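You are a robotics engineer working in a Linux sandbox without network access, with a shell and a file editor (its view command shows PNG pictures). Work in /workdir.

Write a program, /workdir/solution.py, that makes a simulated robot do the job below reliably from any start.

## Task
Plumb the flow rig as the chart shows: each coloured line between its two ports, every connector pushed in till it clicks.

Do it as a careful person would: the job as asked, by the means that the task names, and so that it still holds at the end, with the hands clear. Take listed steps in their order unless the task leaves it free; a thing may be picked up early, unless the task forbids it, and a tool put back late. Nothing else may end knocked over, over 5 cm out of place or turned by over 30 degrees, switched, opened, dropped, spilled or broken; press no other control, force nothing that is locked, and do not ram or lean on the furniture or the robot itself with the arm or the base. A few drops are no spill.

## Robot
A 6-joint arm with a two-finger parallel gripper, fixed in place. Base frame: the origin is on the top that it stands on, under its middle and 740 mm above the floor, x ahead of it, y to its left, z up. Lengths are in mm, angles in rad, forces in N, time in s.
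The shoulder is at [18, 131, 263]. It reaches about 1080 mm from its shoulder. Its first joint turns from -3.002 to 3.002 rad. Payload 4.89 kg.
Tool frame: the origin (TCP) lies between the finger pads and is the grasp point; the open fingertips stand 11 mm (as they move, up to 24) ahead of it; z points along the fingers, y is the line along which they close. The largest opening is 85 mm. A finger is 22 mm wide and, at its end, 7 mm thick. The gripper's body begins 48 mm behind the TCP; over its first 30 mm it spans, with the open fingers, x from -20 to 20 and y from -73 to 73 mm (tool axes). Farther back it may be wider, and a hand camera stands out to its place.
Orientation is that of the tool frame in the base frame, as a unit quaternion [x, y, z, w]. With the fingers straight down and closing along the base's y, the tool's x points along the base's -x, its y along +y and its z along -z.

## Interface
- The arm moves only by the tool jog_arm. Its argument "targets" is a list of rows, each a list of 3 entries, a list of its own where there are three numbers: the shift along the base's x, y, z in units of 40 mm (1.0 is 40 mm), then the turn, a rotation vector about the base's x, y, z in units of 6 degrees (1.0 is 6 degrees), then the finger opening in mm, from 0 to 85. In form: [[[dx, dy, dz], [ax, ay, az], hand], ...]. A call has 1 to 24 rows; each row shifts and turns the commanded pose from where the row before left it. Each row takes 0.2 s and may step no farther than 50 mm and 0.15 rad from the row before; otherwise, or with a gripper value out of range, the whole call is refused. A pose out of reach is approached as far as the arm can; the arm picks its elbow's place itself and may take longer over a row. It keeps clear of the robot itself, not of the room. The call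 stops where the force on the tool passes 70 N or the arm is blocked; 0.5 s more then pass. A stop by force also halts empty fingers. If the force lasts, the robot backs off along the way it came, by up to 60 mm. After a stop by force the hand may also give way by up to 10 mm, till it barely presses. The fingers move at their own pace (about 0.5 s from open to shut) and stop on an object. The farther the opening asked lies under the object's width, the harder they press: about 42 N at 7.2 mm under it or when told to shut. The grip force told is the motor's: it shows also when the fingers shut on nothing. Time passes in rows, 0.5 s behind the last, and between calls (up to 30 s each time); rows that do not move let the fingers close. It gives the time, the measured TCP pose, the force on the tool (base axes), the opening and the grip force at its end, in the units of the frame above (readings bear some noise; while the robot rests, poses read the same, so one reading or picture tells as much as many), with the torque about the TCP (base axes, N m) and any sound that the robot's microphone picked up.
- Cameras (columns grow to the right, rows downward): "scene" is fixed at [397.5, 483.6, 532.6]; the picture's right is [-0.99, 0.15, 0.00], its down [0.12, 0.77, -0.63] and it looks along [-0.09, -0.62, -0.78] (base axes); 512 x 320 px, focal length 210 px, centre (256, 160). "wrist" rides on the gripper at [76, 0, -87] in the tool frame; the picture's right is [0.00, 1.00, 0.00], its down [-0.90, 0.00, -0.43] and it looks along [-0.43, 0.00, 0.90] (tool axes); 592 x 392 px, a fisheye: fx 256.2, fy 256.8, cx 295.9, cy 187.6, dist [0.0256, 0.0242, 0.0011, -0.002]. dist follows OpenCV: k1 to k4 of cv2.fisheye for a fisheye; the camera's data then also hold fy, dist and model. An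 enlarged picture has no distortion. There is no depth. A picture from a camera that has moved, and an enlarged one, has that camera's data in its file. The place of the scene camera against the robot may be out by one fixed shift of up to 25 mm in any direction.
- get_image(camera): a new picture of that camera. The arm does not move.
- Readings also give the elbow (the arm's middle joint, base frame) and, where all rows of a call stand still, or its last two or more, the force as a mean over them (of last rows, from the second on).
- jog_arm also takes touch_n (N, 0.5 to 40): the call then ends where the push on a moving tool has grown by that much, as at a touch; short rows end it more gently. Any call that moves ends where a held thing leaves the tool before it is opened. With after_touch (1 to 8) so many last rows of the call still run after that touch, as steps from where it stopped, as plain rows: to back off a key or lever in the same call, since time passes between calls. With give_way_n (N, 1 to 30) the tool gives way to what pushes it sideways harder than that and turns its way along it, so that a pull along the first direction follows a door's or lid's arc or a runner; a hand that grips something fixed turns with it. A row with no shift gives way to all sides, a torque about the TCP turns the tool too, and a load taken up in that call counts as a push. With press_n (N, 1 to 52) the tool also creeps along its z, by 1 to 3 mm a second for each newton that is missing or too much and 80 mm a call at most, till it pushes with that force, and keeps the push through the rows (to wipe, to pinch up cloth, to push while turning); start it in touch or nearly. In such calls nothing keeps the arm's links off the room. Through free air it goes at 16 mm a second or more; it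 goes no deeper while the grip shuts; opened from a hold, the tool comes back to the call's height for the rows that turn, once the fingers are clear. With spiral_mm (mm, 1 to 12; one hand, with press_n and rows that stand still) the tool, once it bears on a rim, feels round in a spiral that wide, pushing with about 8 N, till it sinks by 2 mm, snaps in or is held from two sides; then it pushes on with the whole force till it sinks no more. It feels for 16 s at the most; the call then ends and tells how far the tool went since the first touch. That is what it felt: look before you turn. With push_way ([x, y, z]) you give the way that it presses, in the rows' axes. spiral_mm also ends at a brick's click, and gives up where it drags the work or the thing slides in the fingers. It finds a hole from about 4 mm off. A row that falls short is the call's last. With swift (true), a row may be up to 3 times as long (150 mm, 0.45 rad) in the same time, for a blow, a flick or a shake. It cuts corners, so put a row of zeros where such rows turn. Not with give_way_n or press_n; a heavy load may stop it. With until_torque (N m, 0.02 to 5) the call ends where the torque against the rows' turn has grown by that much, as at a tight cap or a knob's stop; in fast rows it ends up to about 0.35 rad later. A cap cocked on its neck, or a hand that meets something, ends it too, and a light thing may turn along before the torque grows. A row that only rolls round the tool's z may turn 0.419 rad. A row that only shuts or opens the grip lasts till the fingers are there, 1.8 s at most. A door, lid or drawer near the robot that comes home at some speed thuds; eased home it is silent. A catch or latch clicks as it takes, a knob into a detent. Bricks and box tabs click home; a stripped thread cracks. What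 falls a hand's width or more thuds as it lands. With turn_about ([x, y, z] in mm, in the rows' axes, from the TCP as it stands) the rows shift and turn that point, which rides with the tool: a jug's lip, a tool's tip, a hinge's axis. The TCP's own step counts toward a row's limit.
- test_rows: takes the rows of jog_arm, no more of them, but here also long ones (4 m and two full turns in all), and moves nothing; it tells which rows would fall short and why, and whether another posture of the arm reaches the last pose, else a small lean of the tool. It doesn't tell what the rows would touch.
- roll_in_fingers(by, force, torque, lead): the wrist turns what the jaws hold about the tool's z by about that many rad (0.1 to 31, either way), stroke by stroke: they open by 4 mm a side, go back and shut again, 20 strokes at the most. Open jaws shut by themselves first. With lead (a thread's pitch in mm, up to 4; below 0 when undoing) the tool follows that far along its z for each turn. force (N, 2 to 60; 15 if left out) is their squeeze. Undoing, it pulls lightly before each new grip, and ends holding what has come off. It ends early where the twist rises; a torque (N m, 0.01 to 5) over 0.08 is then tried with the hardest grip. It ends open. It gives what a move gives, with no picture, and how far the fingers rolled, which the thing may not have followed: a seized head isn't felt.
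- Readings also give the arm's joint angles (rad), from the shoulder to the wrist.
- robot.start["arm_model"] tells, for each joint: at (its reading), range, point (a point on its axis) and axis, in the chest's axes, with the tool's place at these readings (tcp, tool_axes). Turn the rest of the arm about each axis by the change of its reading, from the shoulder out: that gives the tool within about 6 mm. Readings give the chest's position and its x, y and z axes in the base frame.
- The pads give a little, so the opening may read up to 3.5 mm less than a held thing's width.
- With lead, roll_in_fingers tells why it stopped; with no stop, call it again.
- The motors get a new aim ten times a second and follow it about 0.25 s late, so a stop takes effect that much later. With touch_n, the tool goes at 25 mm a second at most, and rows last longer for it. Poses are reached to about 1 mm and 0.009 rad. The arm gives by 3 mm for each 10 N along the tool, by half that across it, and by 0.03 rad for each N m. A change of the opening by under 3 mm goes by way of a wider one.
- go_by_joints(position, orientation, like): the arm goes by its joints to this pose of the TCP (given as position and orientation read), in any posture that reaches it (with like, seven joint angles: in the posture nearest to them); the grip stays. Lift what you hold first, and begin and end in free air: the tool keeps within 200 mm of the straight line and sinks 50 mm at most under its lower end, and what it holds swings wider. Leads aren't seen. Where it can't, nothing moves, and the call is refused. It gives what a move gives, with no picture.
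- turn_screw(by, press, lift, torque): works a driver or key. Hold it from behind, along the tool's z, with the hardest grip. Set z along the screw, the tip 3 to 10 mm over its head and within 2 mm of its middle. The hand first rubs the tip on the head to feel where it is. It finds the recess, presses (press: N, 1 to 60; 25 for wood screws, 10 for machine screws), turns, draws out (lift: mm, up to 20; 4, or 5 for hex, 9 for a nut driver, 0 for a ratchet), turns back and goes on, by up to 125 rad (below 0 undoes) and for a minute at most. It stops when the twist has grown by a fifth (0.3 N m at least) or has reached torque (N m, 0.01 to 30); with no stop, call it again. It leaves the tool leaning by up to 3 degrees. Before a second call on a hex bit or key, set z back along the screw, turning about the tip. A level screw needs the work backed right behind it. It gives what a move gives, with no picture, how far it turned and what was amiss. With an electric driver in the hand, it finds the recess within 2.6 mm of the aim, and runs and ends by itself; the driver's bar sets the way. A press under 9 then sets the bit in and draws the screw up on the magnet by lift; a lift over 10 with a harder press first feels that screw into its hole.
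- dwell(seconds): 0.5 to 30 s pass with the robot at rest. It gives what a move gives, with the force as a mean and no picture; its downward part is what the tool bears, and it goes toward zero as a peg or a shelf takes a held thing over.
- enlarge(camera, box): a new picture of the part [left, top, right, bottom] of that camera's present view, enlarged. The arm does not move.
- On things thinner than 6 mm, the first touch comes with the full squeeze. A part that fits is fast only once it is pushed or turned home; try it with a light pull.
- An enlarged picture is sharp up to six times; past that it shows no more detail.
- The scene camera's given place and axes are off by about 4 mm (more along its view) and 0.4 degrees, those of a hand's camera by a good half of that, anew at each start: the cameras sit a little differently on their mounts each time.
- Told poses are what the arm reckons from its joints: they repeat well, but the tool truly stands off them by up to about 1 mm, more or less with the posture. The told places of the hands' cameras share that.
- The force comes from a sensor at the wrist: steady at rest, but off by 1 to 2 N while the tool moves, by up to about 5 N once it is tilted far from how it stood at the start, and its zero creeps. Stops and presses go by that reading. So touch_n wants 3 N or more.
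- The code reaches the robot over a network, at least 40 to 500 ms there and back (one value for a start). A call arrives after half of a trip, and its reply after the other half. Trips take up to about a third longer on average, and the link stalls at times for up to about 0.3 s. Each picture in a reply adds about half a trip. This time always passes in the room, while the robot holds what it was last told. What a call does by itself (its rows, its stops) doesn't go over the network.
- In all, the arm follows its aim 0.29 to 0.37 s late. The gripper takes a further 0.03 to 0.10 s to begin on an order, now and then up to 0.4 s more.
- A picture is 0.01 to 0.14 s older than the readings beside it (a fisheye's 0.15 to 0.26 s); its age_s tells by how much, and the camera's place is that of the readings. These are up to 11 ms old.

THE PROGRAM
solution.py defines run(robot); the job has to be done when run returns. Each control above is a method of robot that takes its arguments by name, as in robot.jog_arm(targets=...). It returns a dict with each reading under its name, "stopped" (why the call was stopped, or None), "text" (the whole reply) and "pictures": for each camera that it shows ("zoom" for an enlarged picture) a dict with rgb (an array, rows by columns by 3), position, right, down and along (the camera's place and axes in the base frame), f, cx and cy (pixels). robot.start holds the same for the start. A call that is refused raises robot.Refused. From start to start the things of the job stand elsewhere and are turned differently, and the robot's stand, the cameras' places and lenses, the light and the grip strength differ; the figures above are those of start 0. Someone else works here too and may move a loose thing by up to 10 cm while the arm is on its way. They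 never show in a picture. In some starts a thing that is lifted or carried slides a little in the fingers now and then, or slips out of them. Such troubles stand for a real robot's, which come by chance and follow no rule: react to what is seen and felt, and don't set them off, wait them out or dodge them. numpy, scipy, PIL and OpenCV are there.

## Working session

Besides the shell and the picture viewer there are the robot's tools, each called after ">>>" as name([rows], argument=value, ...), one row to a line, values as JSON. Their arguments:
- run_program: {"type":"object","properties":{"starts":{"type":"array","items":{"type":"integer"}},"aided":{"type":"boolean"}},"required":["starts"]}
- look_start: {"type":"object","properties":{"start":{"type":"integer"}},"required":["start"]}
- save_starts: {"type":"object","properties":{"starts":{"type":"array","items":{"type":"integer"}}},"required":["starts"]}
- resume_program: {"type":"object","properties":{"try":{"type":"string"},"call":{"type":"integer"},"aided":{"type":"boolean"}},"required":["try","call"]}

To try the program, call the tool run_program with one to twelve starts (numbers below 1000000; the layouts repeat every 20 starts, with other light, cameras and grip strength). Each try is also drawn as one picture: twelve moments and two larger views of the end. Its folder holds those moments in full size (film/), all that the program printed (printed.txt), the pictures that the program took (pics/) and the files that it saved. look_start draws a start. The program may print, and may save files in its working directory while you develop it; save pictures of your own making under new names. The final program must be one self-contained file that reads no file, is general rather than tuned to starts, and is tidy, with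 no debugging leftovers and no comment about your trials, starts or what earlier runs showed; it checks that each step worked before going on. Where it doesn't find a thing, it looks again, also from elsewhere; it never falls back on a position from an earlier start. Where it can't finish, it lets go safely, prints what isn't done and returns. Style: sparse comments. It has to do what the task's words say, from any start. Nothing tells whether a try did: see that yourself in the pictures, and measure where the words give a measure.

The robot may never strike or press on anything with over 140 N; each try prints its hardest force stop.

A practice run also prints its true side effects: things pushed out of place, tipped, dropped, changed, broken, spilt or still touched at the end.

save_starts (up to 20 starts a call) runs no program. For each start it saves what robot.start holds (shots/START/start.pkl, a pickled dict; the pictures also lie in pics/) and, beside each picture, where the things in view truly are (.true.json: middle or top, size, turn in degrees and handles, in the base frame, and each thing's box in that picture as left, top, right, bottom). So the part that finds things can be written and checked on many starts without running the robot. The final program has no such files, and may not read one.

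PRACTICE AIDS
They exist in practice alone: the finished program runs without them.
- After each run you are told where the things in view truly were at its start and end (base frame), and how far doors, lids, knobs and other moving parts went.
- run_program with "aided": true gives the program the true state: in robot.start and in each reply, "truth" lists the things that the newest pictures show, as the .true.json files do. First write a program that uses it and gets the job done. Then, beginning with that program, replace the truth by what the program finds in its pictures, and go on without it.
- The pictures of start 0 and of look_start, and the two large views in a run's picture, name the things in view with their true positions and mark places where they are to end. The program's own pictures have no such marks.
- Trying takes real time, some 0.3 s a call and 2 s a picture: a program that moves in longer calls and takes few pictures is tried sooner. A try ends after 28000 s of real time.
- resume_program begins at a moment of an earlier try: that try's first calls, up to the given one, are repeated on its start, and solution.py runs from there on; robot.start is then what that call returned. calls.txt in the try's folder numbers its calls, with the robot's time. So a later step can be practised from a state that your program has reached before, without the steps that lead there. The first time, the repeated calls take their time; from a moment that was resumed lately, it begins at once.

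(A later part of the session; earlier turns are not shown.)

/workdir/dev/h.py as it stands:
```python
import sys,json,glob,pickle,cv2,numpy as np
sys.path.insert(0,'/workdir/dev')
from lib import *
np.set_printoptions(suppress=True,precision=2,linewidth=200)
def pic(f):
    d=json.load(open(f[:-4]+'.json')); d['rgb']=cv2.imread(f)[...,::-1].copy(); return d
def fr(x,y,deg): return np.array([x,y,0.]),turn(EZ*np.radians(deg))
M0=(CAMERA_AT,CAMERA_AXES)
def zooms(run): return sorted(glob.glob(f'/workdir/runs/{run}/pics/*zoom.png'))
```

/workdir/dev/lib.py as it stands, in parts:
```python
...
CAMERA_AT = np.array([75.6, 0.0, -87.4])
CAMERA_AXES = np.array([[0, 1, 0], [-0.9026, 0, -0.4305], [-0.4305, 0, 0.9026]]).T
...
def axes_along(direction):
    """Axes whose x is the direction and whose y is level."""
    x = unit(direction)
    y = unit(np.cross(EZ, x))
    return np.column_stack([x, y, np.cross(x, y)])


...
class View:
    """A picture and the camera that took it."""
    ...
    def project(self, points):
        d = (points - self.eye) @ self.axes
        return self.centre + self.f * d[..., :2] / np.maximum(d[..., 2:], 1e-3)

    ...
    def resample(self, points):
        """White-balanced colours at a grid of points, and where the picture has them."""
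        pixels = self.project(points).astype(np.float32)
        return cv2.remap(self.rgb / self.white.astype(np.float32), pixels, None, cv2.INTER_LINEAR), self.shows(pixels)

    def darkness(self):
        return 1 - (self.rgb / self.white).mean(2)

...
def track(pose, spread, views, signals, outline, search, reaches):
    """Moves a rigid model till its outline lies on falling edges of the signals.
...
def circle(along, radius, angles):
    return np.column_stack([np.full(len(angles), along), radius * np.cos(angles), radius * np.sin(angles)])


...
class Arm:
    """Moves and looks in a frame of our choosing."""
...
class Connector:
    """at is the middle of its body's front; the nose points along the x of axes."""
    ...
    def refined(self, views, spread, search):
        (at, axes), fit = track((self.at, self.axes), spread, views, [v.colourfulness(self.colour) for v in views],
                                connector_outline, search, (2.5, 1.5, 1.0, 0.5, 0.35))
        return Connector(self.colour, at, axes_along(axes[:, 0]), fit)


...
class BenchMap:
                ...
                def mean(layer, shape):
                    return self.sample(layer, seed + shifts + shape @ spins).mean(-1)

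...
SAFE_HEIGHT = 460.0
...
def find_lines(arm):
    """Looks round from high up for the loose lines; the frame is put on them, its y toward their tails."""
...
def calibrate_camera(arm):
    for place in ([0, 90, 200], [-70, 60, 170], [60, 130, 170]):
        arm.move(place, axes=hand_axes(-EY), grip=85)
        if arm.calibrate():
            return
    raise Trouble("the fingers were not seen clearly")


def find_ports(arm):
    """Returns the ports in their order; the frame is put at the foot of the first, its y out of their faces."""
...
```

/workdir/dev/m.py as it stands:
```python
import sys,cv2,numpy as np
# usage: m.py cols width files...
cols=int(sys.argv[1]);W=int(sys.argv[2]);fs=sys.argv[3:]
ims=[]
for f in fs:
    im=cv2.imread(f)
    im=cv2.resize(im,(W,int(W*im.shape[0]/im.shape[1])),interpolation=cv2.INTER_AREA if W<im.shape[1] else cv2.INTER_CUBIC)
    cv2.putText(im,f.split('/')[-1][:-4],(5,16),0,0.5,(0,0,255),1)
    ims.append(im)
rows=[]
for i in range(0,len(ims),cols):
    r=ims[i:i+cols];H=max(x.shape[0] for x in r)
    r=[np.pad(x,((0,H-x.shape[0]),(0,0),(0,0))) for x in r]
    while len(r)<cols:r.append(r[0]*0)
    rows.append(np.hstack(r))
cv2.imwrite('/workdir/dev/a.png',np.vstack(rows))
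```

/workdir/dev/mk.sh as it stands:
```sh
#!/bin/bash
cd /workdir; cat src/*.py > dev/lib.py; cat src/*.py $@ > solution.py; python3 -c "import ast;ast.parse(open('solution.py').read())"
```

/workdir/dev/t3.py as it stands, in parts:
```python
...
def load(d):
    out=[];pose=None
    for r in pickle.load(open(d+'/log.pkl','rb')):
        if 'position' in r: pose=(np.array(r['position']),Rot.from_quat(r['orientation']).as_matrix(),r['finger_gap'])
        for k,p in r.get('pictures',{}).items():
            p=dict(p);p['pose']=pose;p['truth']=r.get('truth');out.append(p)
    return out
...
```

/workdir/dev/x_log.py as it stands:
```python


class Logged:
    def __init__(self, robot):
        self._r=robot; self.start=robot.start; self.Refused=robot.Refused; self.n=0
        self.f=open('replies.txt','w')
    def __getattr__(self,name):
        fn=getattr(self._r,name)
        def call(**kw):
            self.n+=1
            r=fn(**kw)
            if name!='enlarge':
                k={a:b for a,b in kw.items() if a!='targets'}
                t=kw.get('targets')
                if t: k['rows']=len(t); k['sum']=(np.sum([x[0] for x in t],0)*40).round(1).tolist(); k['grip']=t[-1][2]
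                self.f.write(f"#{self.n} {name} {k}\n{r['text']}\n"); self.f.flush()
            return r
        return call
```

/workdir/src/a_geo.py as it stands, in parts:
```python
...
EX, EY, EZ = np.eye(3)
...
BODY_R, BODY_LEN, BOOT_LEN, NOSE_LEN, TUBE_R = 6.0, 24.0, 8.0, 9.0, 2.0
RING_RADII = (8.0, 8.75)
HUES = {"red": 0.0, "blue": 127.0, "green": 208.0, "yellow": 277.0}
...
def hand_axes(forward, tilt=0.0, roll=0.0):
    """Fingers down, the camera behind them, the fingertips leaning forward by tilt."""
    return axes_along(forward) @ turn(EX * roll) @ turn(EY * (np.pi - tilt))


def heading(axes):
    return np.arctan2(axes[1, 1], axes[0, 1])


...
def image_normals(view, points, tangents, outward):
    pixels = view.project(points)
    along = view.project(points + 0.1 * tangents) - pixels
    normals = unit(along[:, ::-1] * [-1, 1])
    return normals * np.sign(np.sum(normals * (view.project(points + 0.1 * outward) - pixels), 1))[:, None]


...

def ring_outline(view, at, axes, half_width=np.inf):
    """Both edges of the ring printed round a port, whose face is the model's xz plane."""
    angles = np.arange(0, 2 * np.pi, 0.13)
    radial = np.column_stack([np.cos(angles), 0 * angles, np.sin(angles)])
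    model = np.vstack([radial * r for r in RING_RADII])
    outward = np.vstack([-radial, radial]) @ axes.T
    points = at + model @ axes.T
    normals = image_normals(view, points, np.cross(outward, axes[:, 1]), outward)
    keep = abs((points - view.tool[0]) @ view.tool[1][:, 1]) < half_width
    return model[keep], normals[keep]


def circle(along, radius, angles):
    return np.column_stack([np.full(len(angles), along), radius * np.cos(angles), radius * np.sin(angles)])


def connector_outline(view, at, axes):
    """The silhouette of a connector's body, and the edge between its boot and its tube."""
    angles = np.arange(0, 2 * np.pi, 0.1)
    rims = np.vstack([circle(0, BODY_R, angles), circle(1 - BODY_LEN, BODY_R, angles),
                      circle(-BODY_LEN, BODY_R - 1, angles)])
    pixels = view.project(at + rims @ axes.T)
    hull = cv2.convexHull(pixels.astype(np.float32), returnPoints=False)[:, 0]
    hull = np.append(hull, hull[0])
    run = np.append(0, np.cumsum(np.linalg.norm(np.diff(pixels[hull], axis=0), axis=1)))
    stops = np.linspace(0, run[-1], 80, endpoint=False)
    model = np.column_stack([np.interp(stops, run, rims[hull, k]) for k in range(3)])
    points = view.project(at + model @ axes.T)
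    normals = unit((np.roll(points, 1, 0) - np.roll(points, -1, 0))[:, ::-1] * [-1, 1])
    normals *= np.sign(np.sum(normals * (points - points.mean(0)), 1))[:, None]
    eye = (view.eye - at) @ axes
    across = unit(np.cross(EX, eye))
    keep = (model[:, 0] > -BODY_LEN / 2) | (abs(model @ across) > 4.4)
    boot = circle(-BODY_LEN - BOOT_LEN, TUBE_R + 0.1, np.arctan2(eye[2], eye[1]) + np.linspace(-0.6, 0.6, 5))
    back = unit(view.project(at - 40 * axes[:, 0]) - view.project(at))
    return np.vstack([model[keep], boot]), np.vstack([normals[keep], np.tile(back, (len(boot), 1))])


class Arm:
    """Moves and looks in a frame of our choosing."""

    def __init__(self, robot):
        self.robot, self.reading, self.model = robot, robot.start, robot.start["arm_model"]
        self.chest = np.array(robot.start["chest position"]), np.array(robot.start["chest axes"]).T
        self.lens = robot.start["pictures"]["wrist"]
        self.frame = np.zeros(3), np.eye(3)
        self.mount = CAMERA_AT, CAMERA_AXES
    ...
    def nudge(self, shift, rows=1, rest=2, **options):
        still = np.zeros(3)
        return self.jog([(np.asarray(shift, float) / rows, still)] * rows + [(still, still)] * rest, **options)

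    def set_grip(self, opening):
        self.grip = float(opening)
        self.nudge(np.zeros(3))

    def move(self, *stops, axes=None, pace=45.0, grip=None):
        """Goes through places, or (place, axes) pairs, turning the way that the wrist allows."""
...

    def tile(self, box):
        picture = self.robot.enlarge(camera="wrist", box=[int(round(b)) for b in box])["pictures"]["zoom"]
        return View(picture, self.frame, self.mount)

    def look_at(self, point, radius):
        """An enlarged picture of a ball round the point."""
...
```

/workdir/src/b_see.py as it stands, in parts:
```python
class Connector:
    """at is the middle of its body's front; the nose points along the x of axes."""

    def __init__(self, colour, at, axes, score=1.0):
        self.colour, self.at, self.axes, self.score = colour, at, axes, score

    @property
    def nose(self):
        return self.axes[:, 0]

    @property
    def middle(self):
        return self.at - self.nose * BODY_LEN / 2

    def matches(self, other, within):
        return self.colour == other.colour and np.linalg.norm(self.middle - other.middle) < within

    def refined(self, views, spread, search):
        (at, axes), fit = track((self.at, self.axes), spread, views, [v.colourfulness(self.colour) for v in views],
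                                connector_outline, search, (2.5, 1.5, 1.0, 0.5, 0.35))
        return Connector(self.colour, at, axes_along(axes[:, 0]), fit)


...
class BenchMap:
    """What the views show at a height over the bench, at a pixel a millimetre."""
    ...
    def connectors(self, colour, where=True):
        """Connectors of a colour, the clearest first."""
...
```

>>> run_program(starts=[14])

```text
start 14: the program crashed; ended at 117 s after 118 calls; force stops 0; side effects: none; picture: runs/012_start14/film.png
truly, at the start (base frame, mm): blue line middle [181.0, 549.0, 3.0]; blue luer connector middle [269.0, 498.0, 6.0], turned -132.0 degrees; blue luer connector middle [240.0, 465.0, 6.0], turned -132.0 degrees; red line middle [63.0, 436.0, 3.0]; red luer connector middle [144.0, 373.0, 6.0], turned -140.0 degrees; red luer connector middle [110.0, 344.0, 6.0], turned -140.0 degrees; yellow line middle [305.0, 693.0, 3.0]; yellow luer connector middle [359.0, 605.0, 6.0], turned -161.0 degrees; yellow luer connector middle [317.0, 591.0, 6.0], turned -161.0 degrees; green line middle [112.0, 495.0, 3.0]; green luer connector middle [197.0, 436.0, 6.0], turned -138.0 degrees; green luer connector middle [164.0, 406.0, 6.0], turned -138.0 degrees; plumbing chart middle [512.0, 300.0, 193.0], turned -137.0 degrees
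truly, at the end (base frame, mm): blue line middle [181.0, 549.0, 3.0]; blue luer connector middle [269.0, 498.0, 6.0], turned -132.0 degrees; blue luer connector middle [240.0, 465.0, 6.0], turned -132.0 degrees; red line middle [63.0, 436.0, 3.0]; red luer connector middle [144.0, 372.0, 6.0], turned -140.0 degrees; red luer connector middle [110.0, 344.0, 6.0], turned -140.0 degrees; yellow line middle [305.0, 693.0, 3.0]; yellow luer connector middle [359.0, 605.0, 6.0], turned -161.0 degrees; yellow luer connector middle [317.0, 591.0, 6.0], turned -161.0 degrees; green line middle [49.0, 379.0, 5.0]; green luer connector middle [176.0, 423.0, 6.0], turned -82.0 degrees; green luer connector middle [57.0, 245.0, 6.0], turned -166.0 degrees; plumbing chart middle [512.0, 300.0, 193.0], turned -137.0 degrees
94.78] 45.37
coarse [179.  48.   6.] [-0. -1.  0.] 0.9982288
one [177.54  49.83   5.68] [-0.05 -1.   -0.01] 0.9452054794520548
two [177.66  50.07   5.91] [-0.05 -1.   -0.02] 0.9256756756756757
tool err [ 0.88 -0.3   0.15] [ 0.77 -0.5   0.3 ] [-0.03  0.27 -0.33]
gap 12.0 [-0.18 -0.26 -0.34]
prior [-12.76  -0.97  24.98] [-0.97  0.    0.26]
h0_0.png [-18.38   0.21  28.5 ] [-0.97  0.03  0.22] 0.4520547945205479
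ring [-1.01 -1.43 44.14] 0.40816326530612246
ring [ 1.77 -1.53 45.8 ] 0.41836734693877553
ring [-0.    3.06 46.71] 0.5918367346938775
ring2 [ 0.06  3.48 47.56] 0.4846938775510204
h0_1.png [-18.06   0.09  28.2 ] [-0.97  0.03  0.23] 0.4520547945205479
h0_2.png [-18.05   0.13  28.2 ] [-0.97  0.03  0.23] 0.4657534246575342
miss [-0.06  2.61  0.2 ]
-1 [ 0.21 -1.06 -0.2 ] [ 0.26 -0.56 -0.01] [] []
0 [ 0.07 -1.91  0.  ] [ 0.15 -0.09  0.28] [] []
1 [ 0.28 -3.11 -0.2 ] [-0.26 -0.28 -0.25] [] []
2 [ 0.42 -3.96 -0.4 ] [-0.81  0.23  0.24] [] []
3 [ 0.35 -5.02 -0.4 ] [-0.59 -0.2  -0.16] [] []
4 [ 0.63 -5.87 -0.5 ] [-0.16 -0.34 -0.02] [] []
5 [ 0.7  -6.79 -0.7 ] [ 0.12  0.3  -0.02] [] []
6 [ 0.84 -8.06 -0.8 ] [0.06 0.33 0.11] [] []
7 [ 0.83 -8.77 -0.8 ] [-0.42  1.16  0.16] [] []
8 [ 0.55 -8.63 -0.6 ] [ 1.33  3.39 -0.38] [] []
9 [ 0.69 -8.77 -0.4 ] [-1.05  6.82 -0.45] [] []
10 [ 0.62 -8.84 -0.2 ] [ 0.76  9.82 -1.04] [] []
11 [ 0.55 -9.05  0.  ] [ 0.34 13.2  -1.67] [] []
12 [ 0.55 -9.19  0.3 ] [ 0.02 16.68 -2.06] [] []
13 [ 0.69 -9.19  0.4 ] [-1.54 20.43  0.71] [] []
14 [ 0.9  -9.41  0.5 ] [-2.37 23.35  0.62] [] []
15 [ 1.19 -9.83  0.6 ] [-2.39 26.8   0.19] [] []
16 [ 1.19 -9.97  0.7 ] [-1.65 27.07 -0.6 ] [] []
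17 [  1.19 -10.11   0.9 ] [-0.33 30.92 -1.32] [] []
back [ 1.12 -9.48  0.2 ] [0.42 8.18 0.27]
pull [ 0.76 -9.41 -0.4 ] [0.79 3.65 1.71]
pull [ 0.83 -9.34 -0.5 ] [-0.24  0.09  0.59]
pull [ 0.76 -8.13 -0.2 ] [-0.18 -1.1   0.46]
Traceback (most recent call last):
  File "solution.py", line 715, in run
    bench=survey(arm)
  File "solution.py", line 625, in survey
    arm.move([x, 113, 300], axes=hand_axes(-EY, -0.2), grip=85)
    ~~~~~~~~^^^^^^^^^^^^^^^^^^^^^^^^^^^^^^^^^^^^^^^^^^^^^^^^^^^
  File "solution.py", line 333, in move
    raise Trouble(f"the arm did not get to its goal ({stopped})")
<run_path>.Trouble: the arm did not get to its goal (None)
```

```bash
cd /workdir; r=runs/012_start14; python3 dev/m.py 3 560 $r/g0_0.png $r/h0_0.png $r/p0_1.png $r/p0_3.png $r/h0_2.png $r/map.png; tail -30 $r/replies.txt | cut -c1-500 | grep -v chest
```

```text
#117 jog_arm {'rows': 4, 'sum': [-7.1, 7.1, 70.0], 'grip': 28.0}
time_s: 116.0
position: [53.9, 264.0, 140.2]
orientation: [0.381, 0.915, -0.052, 0.122]
contact_force: [0.5, -0.4, -0.1]
mean force: [0.46, -0.59, 0.33]
ft_torque: [0.05, 0.09, -0.03]
finger_gap: 28.3
grip_force: 0.2
joint angles: [1.292, -0.175, 0.0, 2.595, 2.286, 1.801, 2.096]
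elbow: [32.8, -68.9, 682.2]
joints allow a turn about the tool's z of: [0.873, -5.061]
#118 jog_arm {'rows': 7, 'sum': [25.5, 130.7, 159.8], 'grip': 85.0}
time_s: 117.3
position: [65.0, 320.0, 207.5]
orientation: [0.384, 0.923, -0.012, 0.031]
contact_force: [0.7, 0.2, 0.1]
ft_torque: [-0.01, 0.11, -0.02]
finger_gap: 84.8
grip_force: 0.0
joint angles: [1.175, -0.291, 0.0, 2.454, 2.138, 1.632, 1.963]
elbow: [5.9, -110.0, 670.2]
out of reach, approached as far as the arm can: row 3 (row 3: the arm would meet the robot's body; short by 36.0 mm and 0.087 rad)
joints allow a turn about the tool's z of: [1.047, -4.887]
```

View /workdir/dev/a.png

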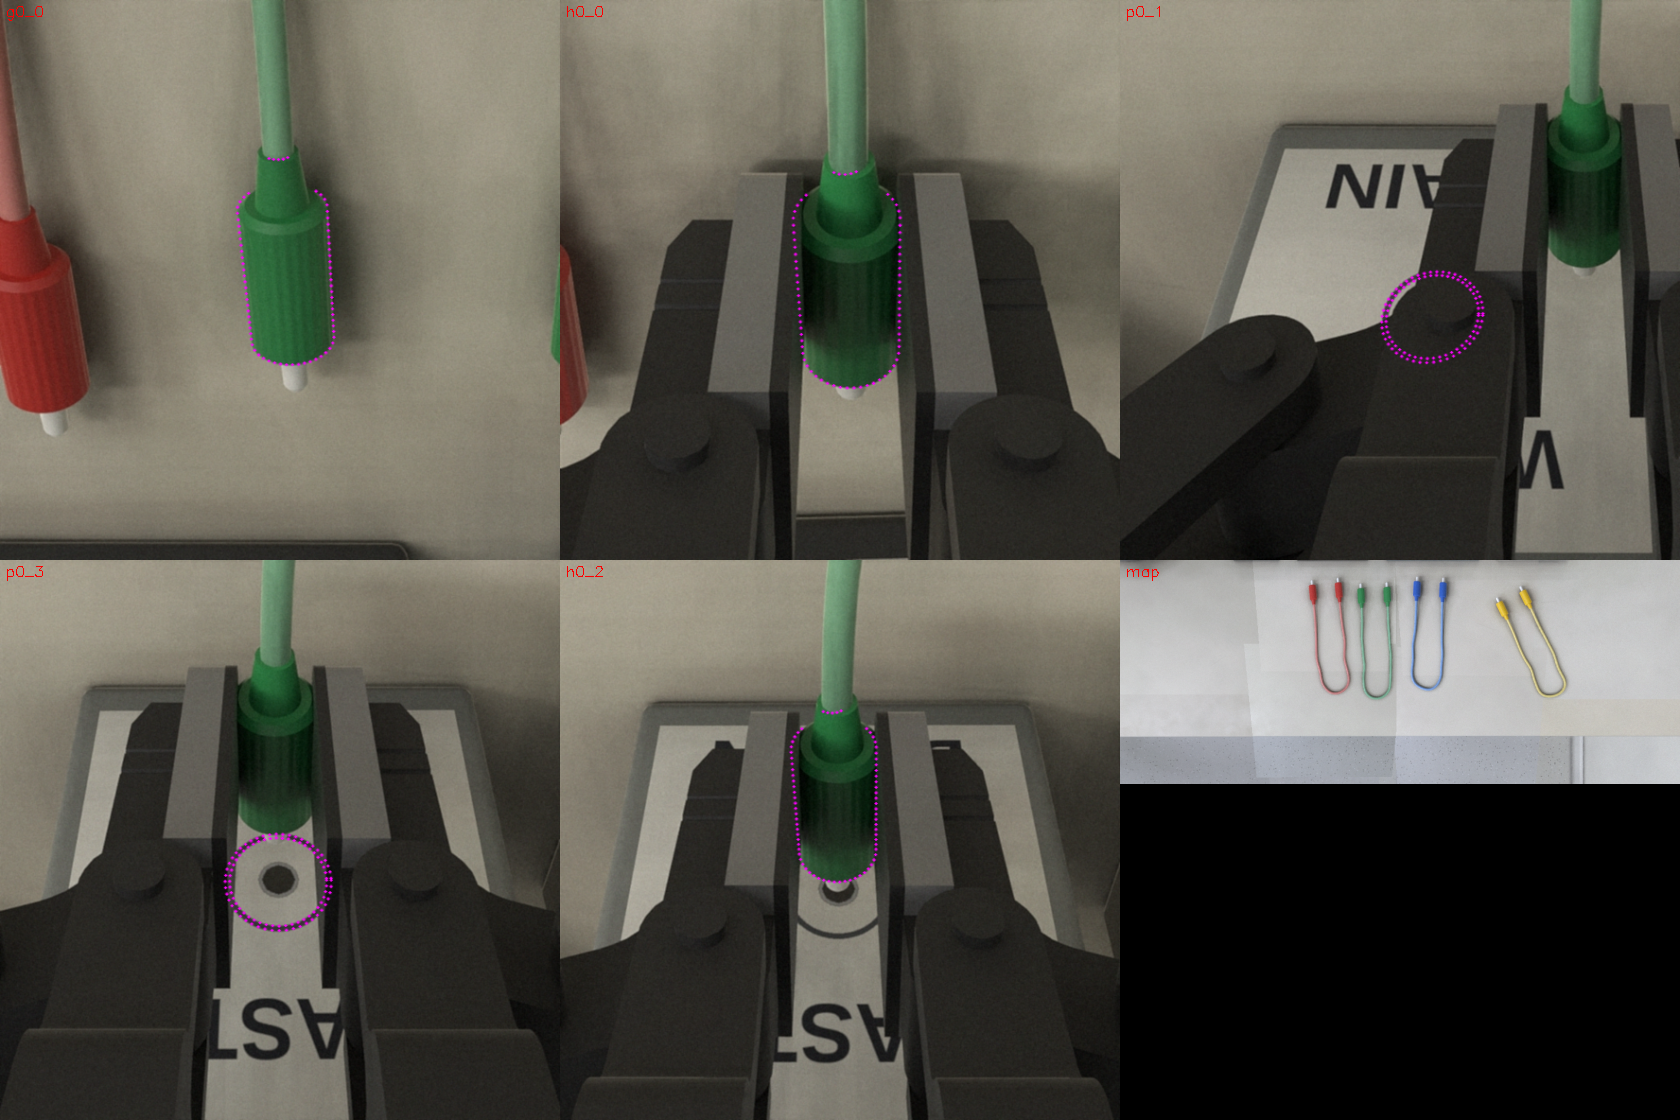

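```bash
cd /workdir; r=runs/012_start14; head -3 $r/printed.txt; python3 -c "
import json;d=json.load(open('shots/14/pics/000_scene.true.json'));print(json.dumps(d)[:1500])"; ls $r/pics | grep png | tail -16 | tr '\n' ' '; python3 dev/m.py 4 420 $(ls $r/pics/*.png | tail -14 | head -2) $(ls $r/pics/*.png | tail -7 | head -6)
```

```text
rig [ 81.78 237.05   0.  ] 45.09 [  0.   105.07 155.1  250.15 300.22 350.17 445.06 494.78] 45.37
coarse [179.  48.   6.] [-0. -1.  0.] 0.9982288
one [177.54  49.83   5.68] [-0.05 -1.   -0.01] 0.9452054794520548
{"time_s": 0.0, "things": [{"name": "blue line", "centre": [181.0, 549.0, 3.0], "corners": [[225.0, 478.0, 6.0], [255.0, 511.0, 6.0], [142.0, 604.0, 2.0], [124.0, 578.0, 2.0]], "top_z": 6.0, "box": [236, 213, 260, 279]}, {"name": "blue luer connector", "centre": [269.0, 498.0, 6.0], "size": [12.0, 12.0, 41.0], "yaw": -132.0, "tilt": 90, "foot_top_z": [0.0, 12.0], "box": [241, 199, 246, 213]}, {"name": "blue luer connector", "centre": [240.0, 465.0, 6.0], "size": [12.0, 12.0, 41.0], "yaw": -132.0, "tilt": 90, "foot_top_z": [0.0, 12.0], "box": [257, 200, 262, 214]}, {"name": "red line", "centre": [63.0, 436.0, 3.0], "corners": [[132.0, 387.0, 6.0], [38.0, 498.0, 2.0], [11.0, 480.0, 2.0], [98.0, 359.0, 6.0]], "top_z": 6.0, "box": [305, 219, 329, 290]}, {"name": "red luer connector", "centre": [144.0, 373.0, 6.0], "size": [12.0, 12.0, 41.0], "yaw": -140.0, "tilt": 90, "foot_top_z": [0.0, 12.0], "box": [307, 205, 312, 219]}, {"name": "red luer connector", "centre": [110.0, 344.0, 6.0], "size": [12.0, 12.0, 41.0], "yaw": -140.0, "tilt": 90, "foot_top_z": [0.0, 12.0], "box": [324, 208, 329, 223]}, {"name": "yellow line", "centre": [305.0, 693.0, 3.0], "corners": [[353.0, 623.0, 6.0], [298.0, 761.0, 2.0], [265.0, 746.0, 2.0], [311.0, 609.0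, 6.0]], "top_z": 6.0, "box": [143, 211, 199, 275]}, {"name": "yellow luer connector", "centre": [359.0, 605.0, 6.0], "size": [12.0, 12.0, 41.0], "yaw": -161.0, "tilt": 90, "foot_top_z": [0.0, 12.0], "box": [186, 200, 197, 212]}, {"name": "yellow lu
069_zoom.png 070_zoom.png 074_zoom.png 076_zoom.png 081_zoom.png 083_zoom.png 088_zoom.png 090_zoom.png 093_zoom.png 095_zoom.png 102_zoom.png 108_zoom.png 114_zoom.png 120_zoom.png 130_zoom.png 134_zoom.png 
```

View /workdir/dev/a.png

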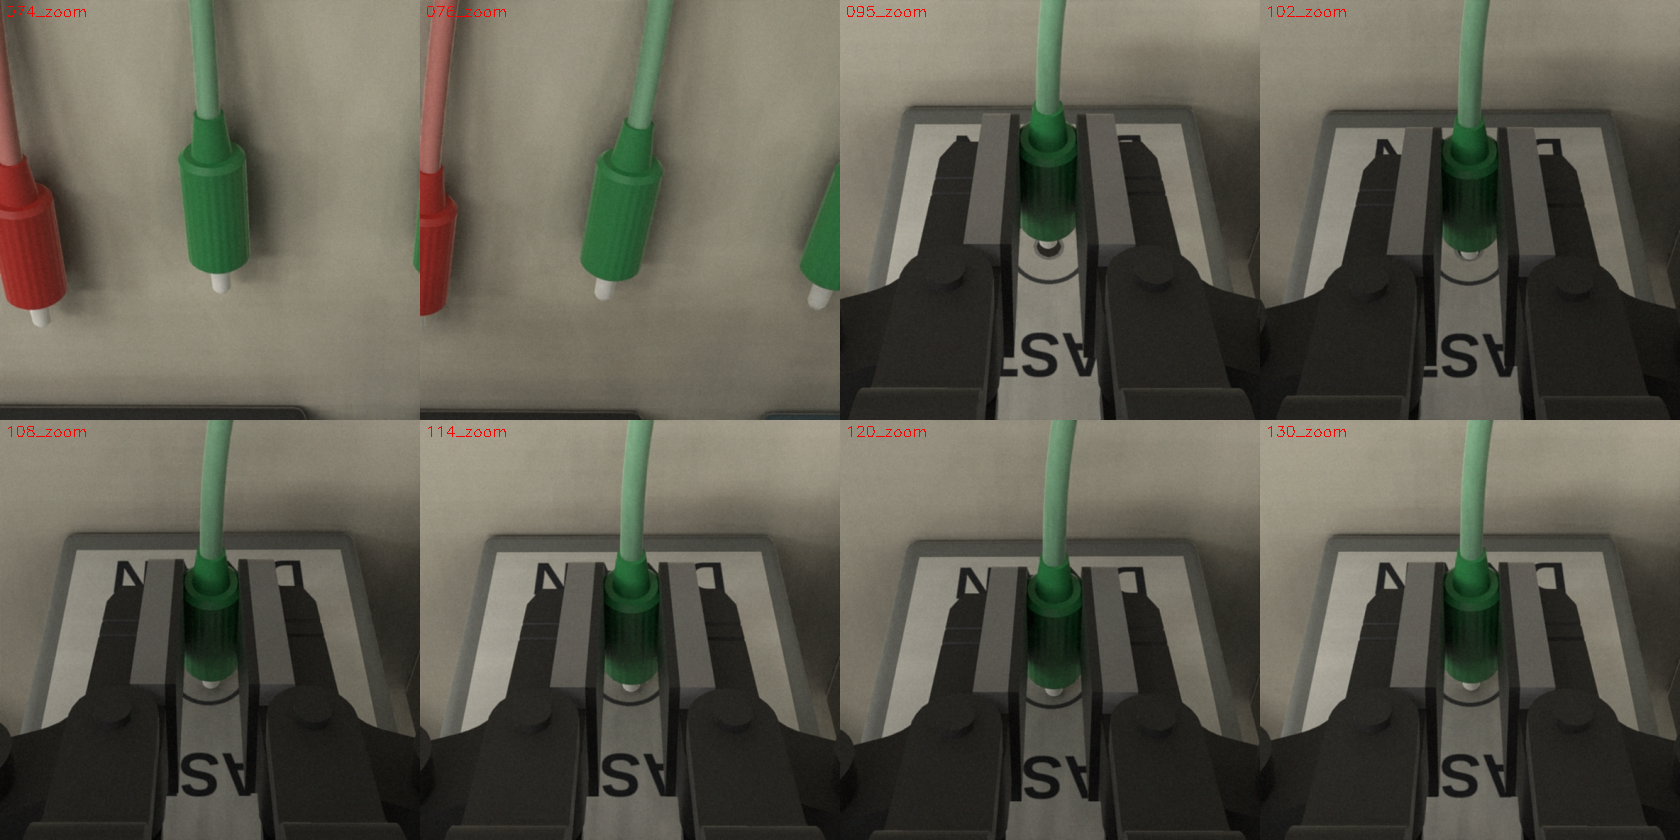

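```bash
cd /workdir; cat > dev/t9.py <<'E'
from h import *
F=fr(81.78,237.05,45.09)
r='/workdir/runs/012_start14/pics/'
A=Arm.__new__(Arm)
# mount from the finger pictures
z=zooms('012_start14')
import re
for i,f in enumerate(z):
    if pic(f)['f']>1100: break
views=[View(pic(f),F,M0) for f in z[i:i+2]]
at,axes=views[0].tool
(sa,sx),fit=track((at+axes@CAMERA_AT,axes),[3,3,3,.004,.004,.004],views,[v.darkness() for v in views],finger_outline,7,(0.7,.5,.3,.3))
M=CAMERA_AT+sx.T@(at+axes@CAMERA_AT-sa),sx.T@axes@CAMERA_AXES
print(z[i],M[0]-CAMERA_AT,fit)
def draw(view, items):
    im = (view.rgb*1.3).clip(0,255).astype(np.uint8)[..., ::-1].copy()
    for outline, at, axes in items:
        m, n = outline(view, at, axes)
        for p in view.project(at + m @ axes.T):
            cv2.circle(im, tuple(np.round(p*16).astype(int).tolist()), 16, (255, 0, 255), -1, cv2.LINE_AA, 4)
    return im
if __name__=='__main__':
  c=Connector('green',np.array([177.66,50.07,5.91]),axes_along([-.05,-1,0]))
  ims=[]
  for n in ('081','083'):
    v=View(pic(r+n+'_zoom.png'),F,M)
    ims.append(draw(v,[(connector_outline,c.at,c.axes)]))
    d=c.refined([v],[3,3,3,.001,.1,.1],2); print(d.at,d.nose,d.score)
    d=c.refined([v],[3,3,.01,.001,.001,.1],2); print(d.at,d.nose,d.score)
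  cv2.imwrite('/workdir/dev/a.png',cv2.resize(np.hstack(ims),None,fx=1.4,fy=1.4))
E
python3 dev/t9.py
```

```text
/workdir/runs/012_start14/pics/027_zoom.png [ 3.08 -0.83 -1.19] 0.9464285714285714
[177.47  49.34   5.76] [-0.05 -1.   -0.  ] 0.9178082191780822
[177.48  49.51   5.91] [-0.05 -1.   -0.  ] 0.9178082191780822
[178.62  44.24   4.17] [-0.01 -1.    0.01] 0.5068493150684932
[178.75  46.83   5.91] [ 0. -1. -0.] 0.4794520547945205
```

View /workdir/dev/a.png

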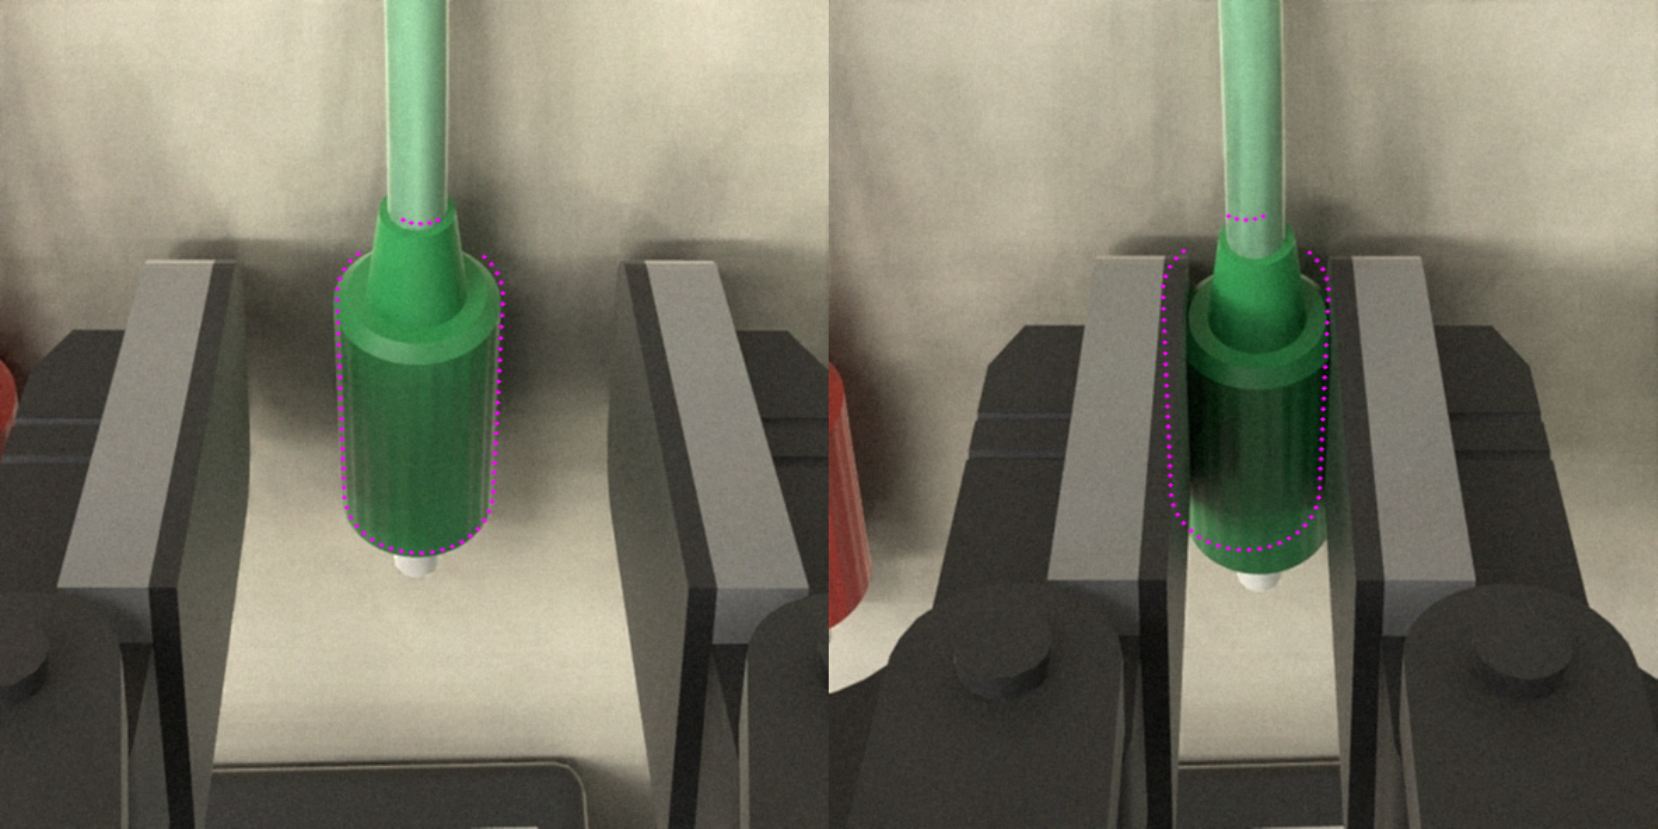

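```bash
cd /workdir; cat > dev/t10.py <<'E'
from t9 import *
v=View(pic(r+'093_zoom.png'),F,M)
x,z=np.meshgrid(np.arange(-12,12,.04),np.arange(57,33,-.04))
im,_=v.resample(np.dstack([x,0*x,z]))
g=im.mean(2)
m=(g<0.35)&(np.hypot(x,z-45)<4.5)
cx,cz=x[m].mean(),z[m].mean();print(cx,cz,np.sqrt(m.sum()/np.pi)*.04)
rr=np.hypot(x-cx,z-cz)
ok=abs(x-cx)<4.5
print([(round(a,2),round(float(g[ok&(abs(rr-a)<.06)&(z>cz-6)].mean()),2)) for a in np.arange(1.5,10,.15).tolist()])
cv2.imwrite('/workdir/dev/a.png',(im[...,::-1]*200).clip(0,255).astype(np.uint8))
E
python3 dev/t10.py
```

```text
/workdir/runs/012_start14/pics/027_zoom.png [ 3.08 -0.83 -1.19] 0.9464285714285714
0.08899282397610364 44.7731329674971 2.4561370000379052
[(1.5, 0.31), (1.65, 0.31), (1.8, 0.3), (1.95, 0.3), (2.1, 0.3), (2.25, 0.3), (2.4, 0.32), (2.55, 0.46), (2.7, 0.67), (2.85, 0.81), (3.0, 0.83), (3.15, 0.83), (3.3, 0.9), (3.45, 1.03), (3.6, 1.11), (3.75, 1.12), (3.9, 1.12), (4.05, 1.12), (4.2, 1.12), (4.35, 1.12), (4.5, 1.12), (4.65, 1.12), (4.8, 1.12), (4.95, 1.12), (5.1, 1.12), (5.25, 1.12), (5.4, 1.12), (5.55, 1.12), (5.7, 1.12), (5.85, 1.11), (6.0, 1.12), (6.15, 1.12), (6.3, 1.12), (6.45, 1.13), (6.6, 1.13), (6.75, 1.14), (6.9, 1.14), (7.05, 1.14), (7.2, 1.14), (7.35, 1.14), (7.5, 1.14), (7.65, 1.14), (7.8, 1.14), (7.95, 1.14), (8.1, 1.04), (8.25, 0.77), (8.4, 0.51), (8.55, 0.42), (8.7, 0.42), (8.85, 0.42), (9.0, 0.46), (9.15, 0.67), (9.3, 0.95), (9.45, 1.1), (9.6, 1.13), (9.75, 1.13), (9.9, 1.12)]
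```

```bash
cd /workdir; python3 - <<'E'
s=open('src/a_geo.py').read()
s=s.replace("RING_RADII = (8.0, 8.75)","HOLE_R, RING_RADII = 2.6, (8.25, 9.2)")
a=s.index('def ring_outline'); b=s.index('def circle(')
s=s[:a]+'''def port_outline(view, at, axes):
    """A port's hole and the top of its ring, as seen between the shut fingers; its face is the xz plane."""
    angles = np.concatenate([np.linspace(0, 2 * np.pi, 30, endpoint=False), *[np.linspace(1.15, np.pi - 1.15, 10)] * 2])
    radial = np.column_stack([np.cos(angles), 0 * angles, np.sin(angles)])
    model = radial * np.repeat([HOLE_R, *RING_RADII], [30, 10, 10])[:, None]
    outward = radial * np.repeat([1, -1, 1], [30, 10, 10])[:, None] @ axes.T
    return model, image_normals(view, at + model @ axes.T, np.cross(outward, axes[:, 1]), outward)


'''+s[b:]
s=s.replace('''class Arm:''','''def held_outline(view, at, axes):
    """The part of a connector's outline that the pads leave free."""
    model, normals = connector_outline(view, at, axes)
    keep = (abs(model[:, 1]) < 4.7) & ((model[:, 0] > -1) | (model[:, 0] < -BODY_LEN - 1))
    return model[keep], normals[keep]


class Arm:''')
s=s.replace("np.linspace(-0.6, 0.6, 5)","np.linspace(-0.7, 0.7, 9)")
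s=s.replace('''    def tile(self, box):''','''    def settle(self, goal, within=0.3):
        for _ in range(3):
            if np.linalg.norm(goal - self.at) > within:
                self.nudge(goal - self.at)

    def tile(self, box):''')
open('src/a_geo.py','w').write(s)
s=open('src/b_see.py').read()
s=s.replace('''    def matches(self''','''    @property
    def tip(self):
        return self.at + self.nose * NOSE_LEN

    def carried(self, at, axes):
        """From the tool's frame to the frame that the tool stands in."""
        return Connector(self.colour, at + axes @ self.at, axes_along(axes @ self.nose), self.score)

    def relative(self, at, axes):
        return Connector(self.colour, (self.at - at) @ axes, axes.T @ self.axes, self.score)

    def matches(self''')
s=s.replace("def refined(self, views, spread, search):","def refined(self, views, spread, search, outline=connector_outline):").replace("                                connector_outline, search","                                outline, search")
open('src/b_see.py','w').write(s)
E
cat >> dev/x_log.py <<'E'


_track=track
_n=[0]
def track(pose, spread, views, signals, outline, search, reaches):
    (at,axes),fit=_track(pose, spread, views, signals, outline, search, reaches)
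    _n[0]+=1
    for j,view in enumerate(views):
        im = (view.rgb*200/view.white.mean()).clip(0,255).astype(np.uint8)[..., ::-1].copy()
        m, n = outline(view, at, axes)
        for p in view.project(at + m @ axes.T):
            if abs(p).max()<5000: cv2.circle(im, tuple(np.round(p*16).astype(int).tolist()), 16, (255, 0, 255), -1, cv2.LINE_AA, 4)
        cv2.putText(im,f'{fit:.2f}',(500,20),0,0.6,(0,0,255),2)
        cv2.imwrite(f't{_n[0]:03d}_{j}_{outline.__name__[:4]}.jpg', im)
    return (at,axes),fit
E
cat > dev/x_ins.py <<'E'

HOLD_TILT = np.radians(10)
HOLD_AT = np.array([17.0, 0.0, -19.9])

def survey(arm):
    views = []
    arm.move([arm.at[0],110,max(arm.at[2],130)])
    for x in (130, 360):
        arm.move([x, 113, 300], axes=hand_axes(-EY, -0.2), grip=85)
        views += [arm.tile([left, top, left + 140, top + 140]) for left in (86, 226, 366) for top in (0, 110)]
    return BenchMap(views, (-230, 0), (720, 380))

def grasp_pose(c, lift=0.0):
    return c.at - c.axes @ HOLD_AT + EZ * lift, hand_axes(c.nose, HOLD_TILT)

def run(robot):
    import time,pickle
    np.set_printoptions(suppress=True,precision=2,linewidth=200)
    robot=Logged(robot);arm=Arm(robot)
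    find_lines(arm)
    arm.move([0,90,SAFE_HEIGHT],axes=hand_axes(-EY))
    calibrate_camera(arm)
    ports=find_ports(arm); print('rig',arm.frame[0],round(np.degrees(heading(arm.frame[1]))-90,2),np.array(ports)[:,0],ports[0][2].round(2))
    print(robot.test_rows(targets=[[[0,0,1],[0,0,0],85],[[-10,-3,1],[0,0,0],85],[[30,0,1],[0,0,0],85]]))
    for k,port in enumerate(ports[:2]):
        bench=survey(arm)
        cv2.imwrite(f'map{k}.png',(bench.image[...,::-1]*200).clip(0,255).astype(np.uint8))
        c=sorted([c for c in bench.connectors('green') if c.middle[1]>25],key=lambda c:c.at[0])[0]
        print('coarse',c.at,c.nose,c.score)
        at,axes=grasp_pose(c)
        arm.move(([*arm.at[:2],160],arm.axes),(at+EZ*110,axes),grip=85)
        views=[]
        for off in ([0,30,55],[0,-30,55]):
            arm.move(at+c.axes@off,axes=axes)
            views.append(arm.look_at(c.middle,38))
            if len(views)==1:
                c=c.refined(views,[5,5,0.5,0.001,0.01,0.15],10)
        c=c.refined(views,[3,3,3,0.001,0.1,0.1],0); print('two',c.at,c.nose,c.score)
        at,axes=grasp_pose(c)
        arm.move(at+EZ*25,axes=axes,grip=28)
        arm.move(at+EZ*10,axes=axes,pace=8); f0=arm.force
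        arm.move(at+EZ*2,axes=axes,pace=4)
        arm.settle(at)
        print('tool err',arm.at-at,arm.force-f0)
        arm.set_grip(0); print('gap',arm.gap,arm.force-f0)
        v=arm.look_at(c.middle,30)
        h=Connector(c.colour,c.at,axes_along(-v.tool[1][:,0]*[1,1,0])).refined([v],[3,1,0.01,.001,.03,.005],3,held_outline)
        print('closed: moved',(h.at-c.at)@c.axes,h.nose,h.score)
        held=h.relative(*v.tool)
        arm.move(arm.at+EZ*70)
        axes=hand_axes(-EY,HOLD_TILT)
        at=port+[0,8,-6]-axes@held.tip
        arm.move((at+[0,25,45],axes),at+[0,15,0],pace=25)
        arm.move(at,pace=5)
        f0=arm.force
        st=arm.nudge(-EY*14,rows=24,rest=0,touch_n=3); print('touch',st,held.carried(arm.at,arm.axes).tip,arm.force-f0)
        arm.nudge(0*EY); print(held.carried(arm.at,arm.axes).tip,arm.force-f0)
        v=arm.look_at(port+EY*20,32)
        (p,_),fit=track((port,np.eye(3)),[3,.01,3,.001,.001,.001],[v],[v.darkness()],port_outline,4,(1,0.6,0.4,0.3)); print('port',p,fit)
        h=held.carried(*v.tool); h.at=h.at-EY*h.tip[1]
        h=h.refined([v],[.01,1,3,.001,.06,.005],3,held_outline); print('held',h.tip,h.nose,h.score)
        held=h.relative(*v.tool)
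        goal=arm.at+p-h.tip
        arm.nudge(EY*3)
        for d in (12,6,3,1.2):
            arm.nudge(goal+EY*d-arm.at,rows=2); print('  appr',arm.at-goal)
        f0=arm.force;a0=goal
        for i in range(24):
            arm.nudge(-EY); txt=arm.reading['text']
            print(i,arm.at-a0,arm.force-f0,[x for x in txt.split('\n') if 'lick' in x or 'ound' in x],[x for x in arm.reading if 'ound' in x])
            if (arm.force-f0)[1]>30 or 'lick' in txt: break
        arm.look_at(port+EY*20,40)
        for i in range(12):
            arm.nudge(EY); print('pull',arm.at-a0,arm.force-f0)
            if (arm.force-f0)[1]<-10: break
        arm.look_at(port+EY*20,40)
        arm.nudge(-EY*3)
        arm.set_grip(28)
        arm.look_at(port+EY*20,40)
        arm.move(arm.at+[0,10,50])
    bench=survey(arm)
    cv2.imwrite(f'map2.png',(bench.image[...,::-1]*200).clip(0,255).astype(np.uint8))
E
dev/mk.sh dev/x_log.py dev/x_ins.py
```

```text
(no output)
```

>>> run_program(starts=[14])

```text
start 14: the program ran to its end; ended at 250 s after 222 calls; force stops 0; side effects: none; picture: runs/013_start14/film.png
truly, at the start (base frame, mm): blue line middle [181.0, 549.0, 3.0]; blue luer connector middle [269.0, 498.0, 6.0], turned -132.0 degrees; blue luer connector middle [240.0, 465.0, 6.0], turned -132.0 degrees; red line middle [63.0, 436.0, 3.0]; red luer connector middle [144.0, 373.0, 6.0], turned -140.0 degrees; red luer connector middle [110.0, 344.0, 6.0], turned -140.0 degrees; yellow line middle [305.0, 693.0, 3.0]; yellow luer connector middle [359.0, 605.0, 6.0], turned -161.0 degrees; yellow luer connector middle [317.0, 591.0, 6.0], turned -161.0 degrees; green line middle [112.0, 495.0, 3.0]; green luer connector middle [197.0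, 436.0, 6.0], turned -138.0 degrees; green luer connector middle [164.0, 406.0, 6.0], turned -138.0 degrees; plumbing chart middle [512.0, 300.0, 193.0], turned -137.0 degrees
truly, at the end (base frame, mm): blue line middle [181.0, 549.0, 3.0]; blue luer connector middle [269.0, 498.0, 6.0], turned -132.0 degrees; blue luer connector middle [240.0, 465.0, 6.0], turned -132.0 degrees; red line middle [63.0, 436.0, 3.0]; red luer connector middle [144.0, 373.0, 6.0], turned -140.0 degrees; red luer connector middle [110.0, 344.0, 6.0], turned -140.0 degrees; yellow line middle [305.0, 693.0, 3.0]; yellow luer connector middle [359.0, 605.0, 6.0], turned -161.0 degrees; yellow luer connector middle [317.0, 591.0, 6.0], turned -161.0 degrees; green line middle [53.0, 372.0, 15.0]; green luer connector middle [147.0, 320.0, 45.0], turned -135.0 degrees; green luer connector middle [69.0, 262.0, 6.0], turned -153.0 degrees; plumbing chart middle [512.0, 300.0, 193.0], turned -137.0 degrees
-0.03] [ 4.33 -2.39 -0.95]
pull [-0.14 -9.26 -0.03] [ 4.41 -5.89 -0.28]
pull [ 0.07 -8.2   0.17] [ 3.01 -7.94  0.4 ]
pull [-0.07 -7.63  0.17] [ 3.99 -7.45 -0.05]
pull [ 0.08 -5.79 -0.13] [ 2.06 -7.88  0.58]
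pull [-0.06 -5.23 -0.03] [ 4.03 -8.01 -0.41]
pull [ 0.09 -1.27  0.37] [ 2.37 -0.68  0.97]
pull [ 0.09 -1.27  0.37] [2.11 1.23 1.81]
coarse [216.19  53.29   6.  ] [ 0.77 -0.64  0.  ] 0.9574733
two [214.05  57.03   6.79] [ 0.8  -0.59 -0.04] 0.8974358974358975
tool err [-0.33 -0.07  0.55] [-0.24  0.48 -0.69]
gap 12.0 [-0.58  1.02 -0.01]
closed: moved [0.03 0.04 0.  ] [ 0.8  -0.6  -0.03] 0.9090909090909091
touch stopped in row 16: the force on the tool changed by as much as was asked; the commanded pose now lies on the row's line, as far along as the tool got [105.25   1.73  40.01] [ 0.04  1.48 -0.09]
[105.25   1.73  40.01] [ 0.03  0.98 -0.15]
port [105.12   0.    45.35] 0.98
held [105.55   0.    39.23] [ 0.   -1.    0.01] 1.0
  appr [ 0.31 11.74 -0.41]
  appr [-0.41  5.94  0.59]
  appr [-0.13  3.11 -0.61]
  appr [-0.06  0.92  0.29]
0 [ 0.   -0.14  0.09] [ 0.67  0.6  -0.6 ] [] []
1 [ 0.07 -0.63  0.09] [0.14 1.89 0.07] [] []
2 [ 0.07 -1.2   0.09] [0.13 2.99 0.14] [] []
3 [ 0.07 -1.91 -0.01] [ 0.42  3.34 -0.22] [] []
4 [ 0.28 -2.54 -0.01] [ 0.1   4.42 -0.18] [] []
5 [ 0.28 -3.11 -0.01] [0.01 5.39 0.24] [] []
6 [-0.   -3.67  0.19] [ 0.02  6.72 -0.09] [] []
7 [-0.   -4.38  0.19] [-0.22  8.36 -0.72] [] []
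8 [ 0.21 -5.02  0.29] [-0.26  9.83 -0.96] [] []
9 [-0.01 -6.64  0.19] [-0.63  8.3  -0.59] [] []
10 [ 0.27 -7.49  0.19] [-1.04  8.   -0.37] [] []
11 [-0.01 -8.62  0.19] [-0.6   8.38 -0.34] [] []
12 [-0.02 -9.19  0.29] [-0.65  8.84 -0.59] [] []
13 [ 0.06 -9.26  0.39] [-0.85 11.77 -0.56] [] []
14 [-0.02 -9.33  0.39] [-0.88 15.27 -0.8 ] [] []
15 [ 0.05 -9.4   0.49] [-1.22 18.68 -1.15] [] []
16 [ 0.05 -9.54  0.59] [-1.34 22.64 -1.25] [] []
17 [-0.02 -9.61  0.69] [ 0.96 26.71 -2.03] [] []
18 [-0.02 -9.75  0.69] [ 0.8  30.02 -2.45] [] []
pull [-0.09 -9.68  0.69] [ 1.2  27.24 -2.41]
pull [-0.02 -9.61  0.59] [-0.97 23.58 -0.77]
pull [ 0.05 -9.54  0.49] [-1.12 19.83 -0.13]
pull [ 0.05 -9.54  0.49] [-0.95 16.38  0.08]
pull [-0.02 -9.47  0.39] [-0.43 12.24  0.41]
pull [ 0.05 -9.4   0.29] [-0.42  9.24  0.39]
pull [-0.02 -9.33  0.29] [-0.43  5.96  0.08]
pull [-0.02 -9.33  0.29] [-0.32  5.47  0.03]
pull [-0.02 -9.19  0.19] [ 0.08  1.95 -0.06]
pull [-0.02 -9.05  0.09] [ 0.09 -2.09 -0.22]
pull [-0.01 -8.91 -0.01] [ 0.55 -6.17 -0.25]
pull [-0.08 -7.99 -0.01] [ 0.75 -7.55 -0.09]
```

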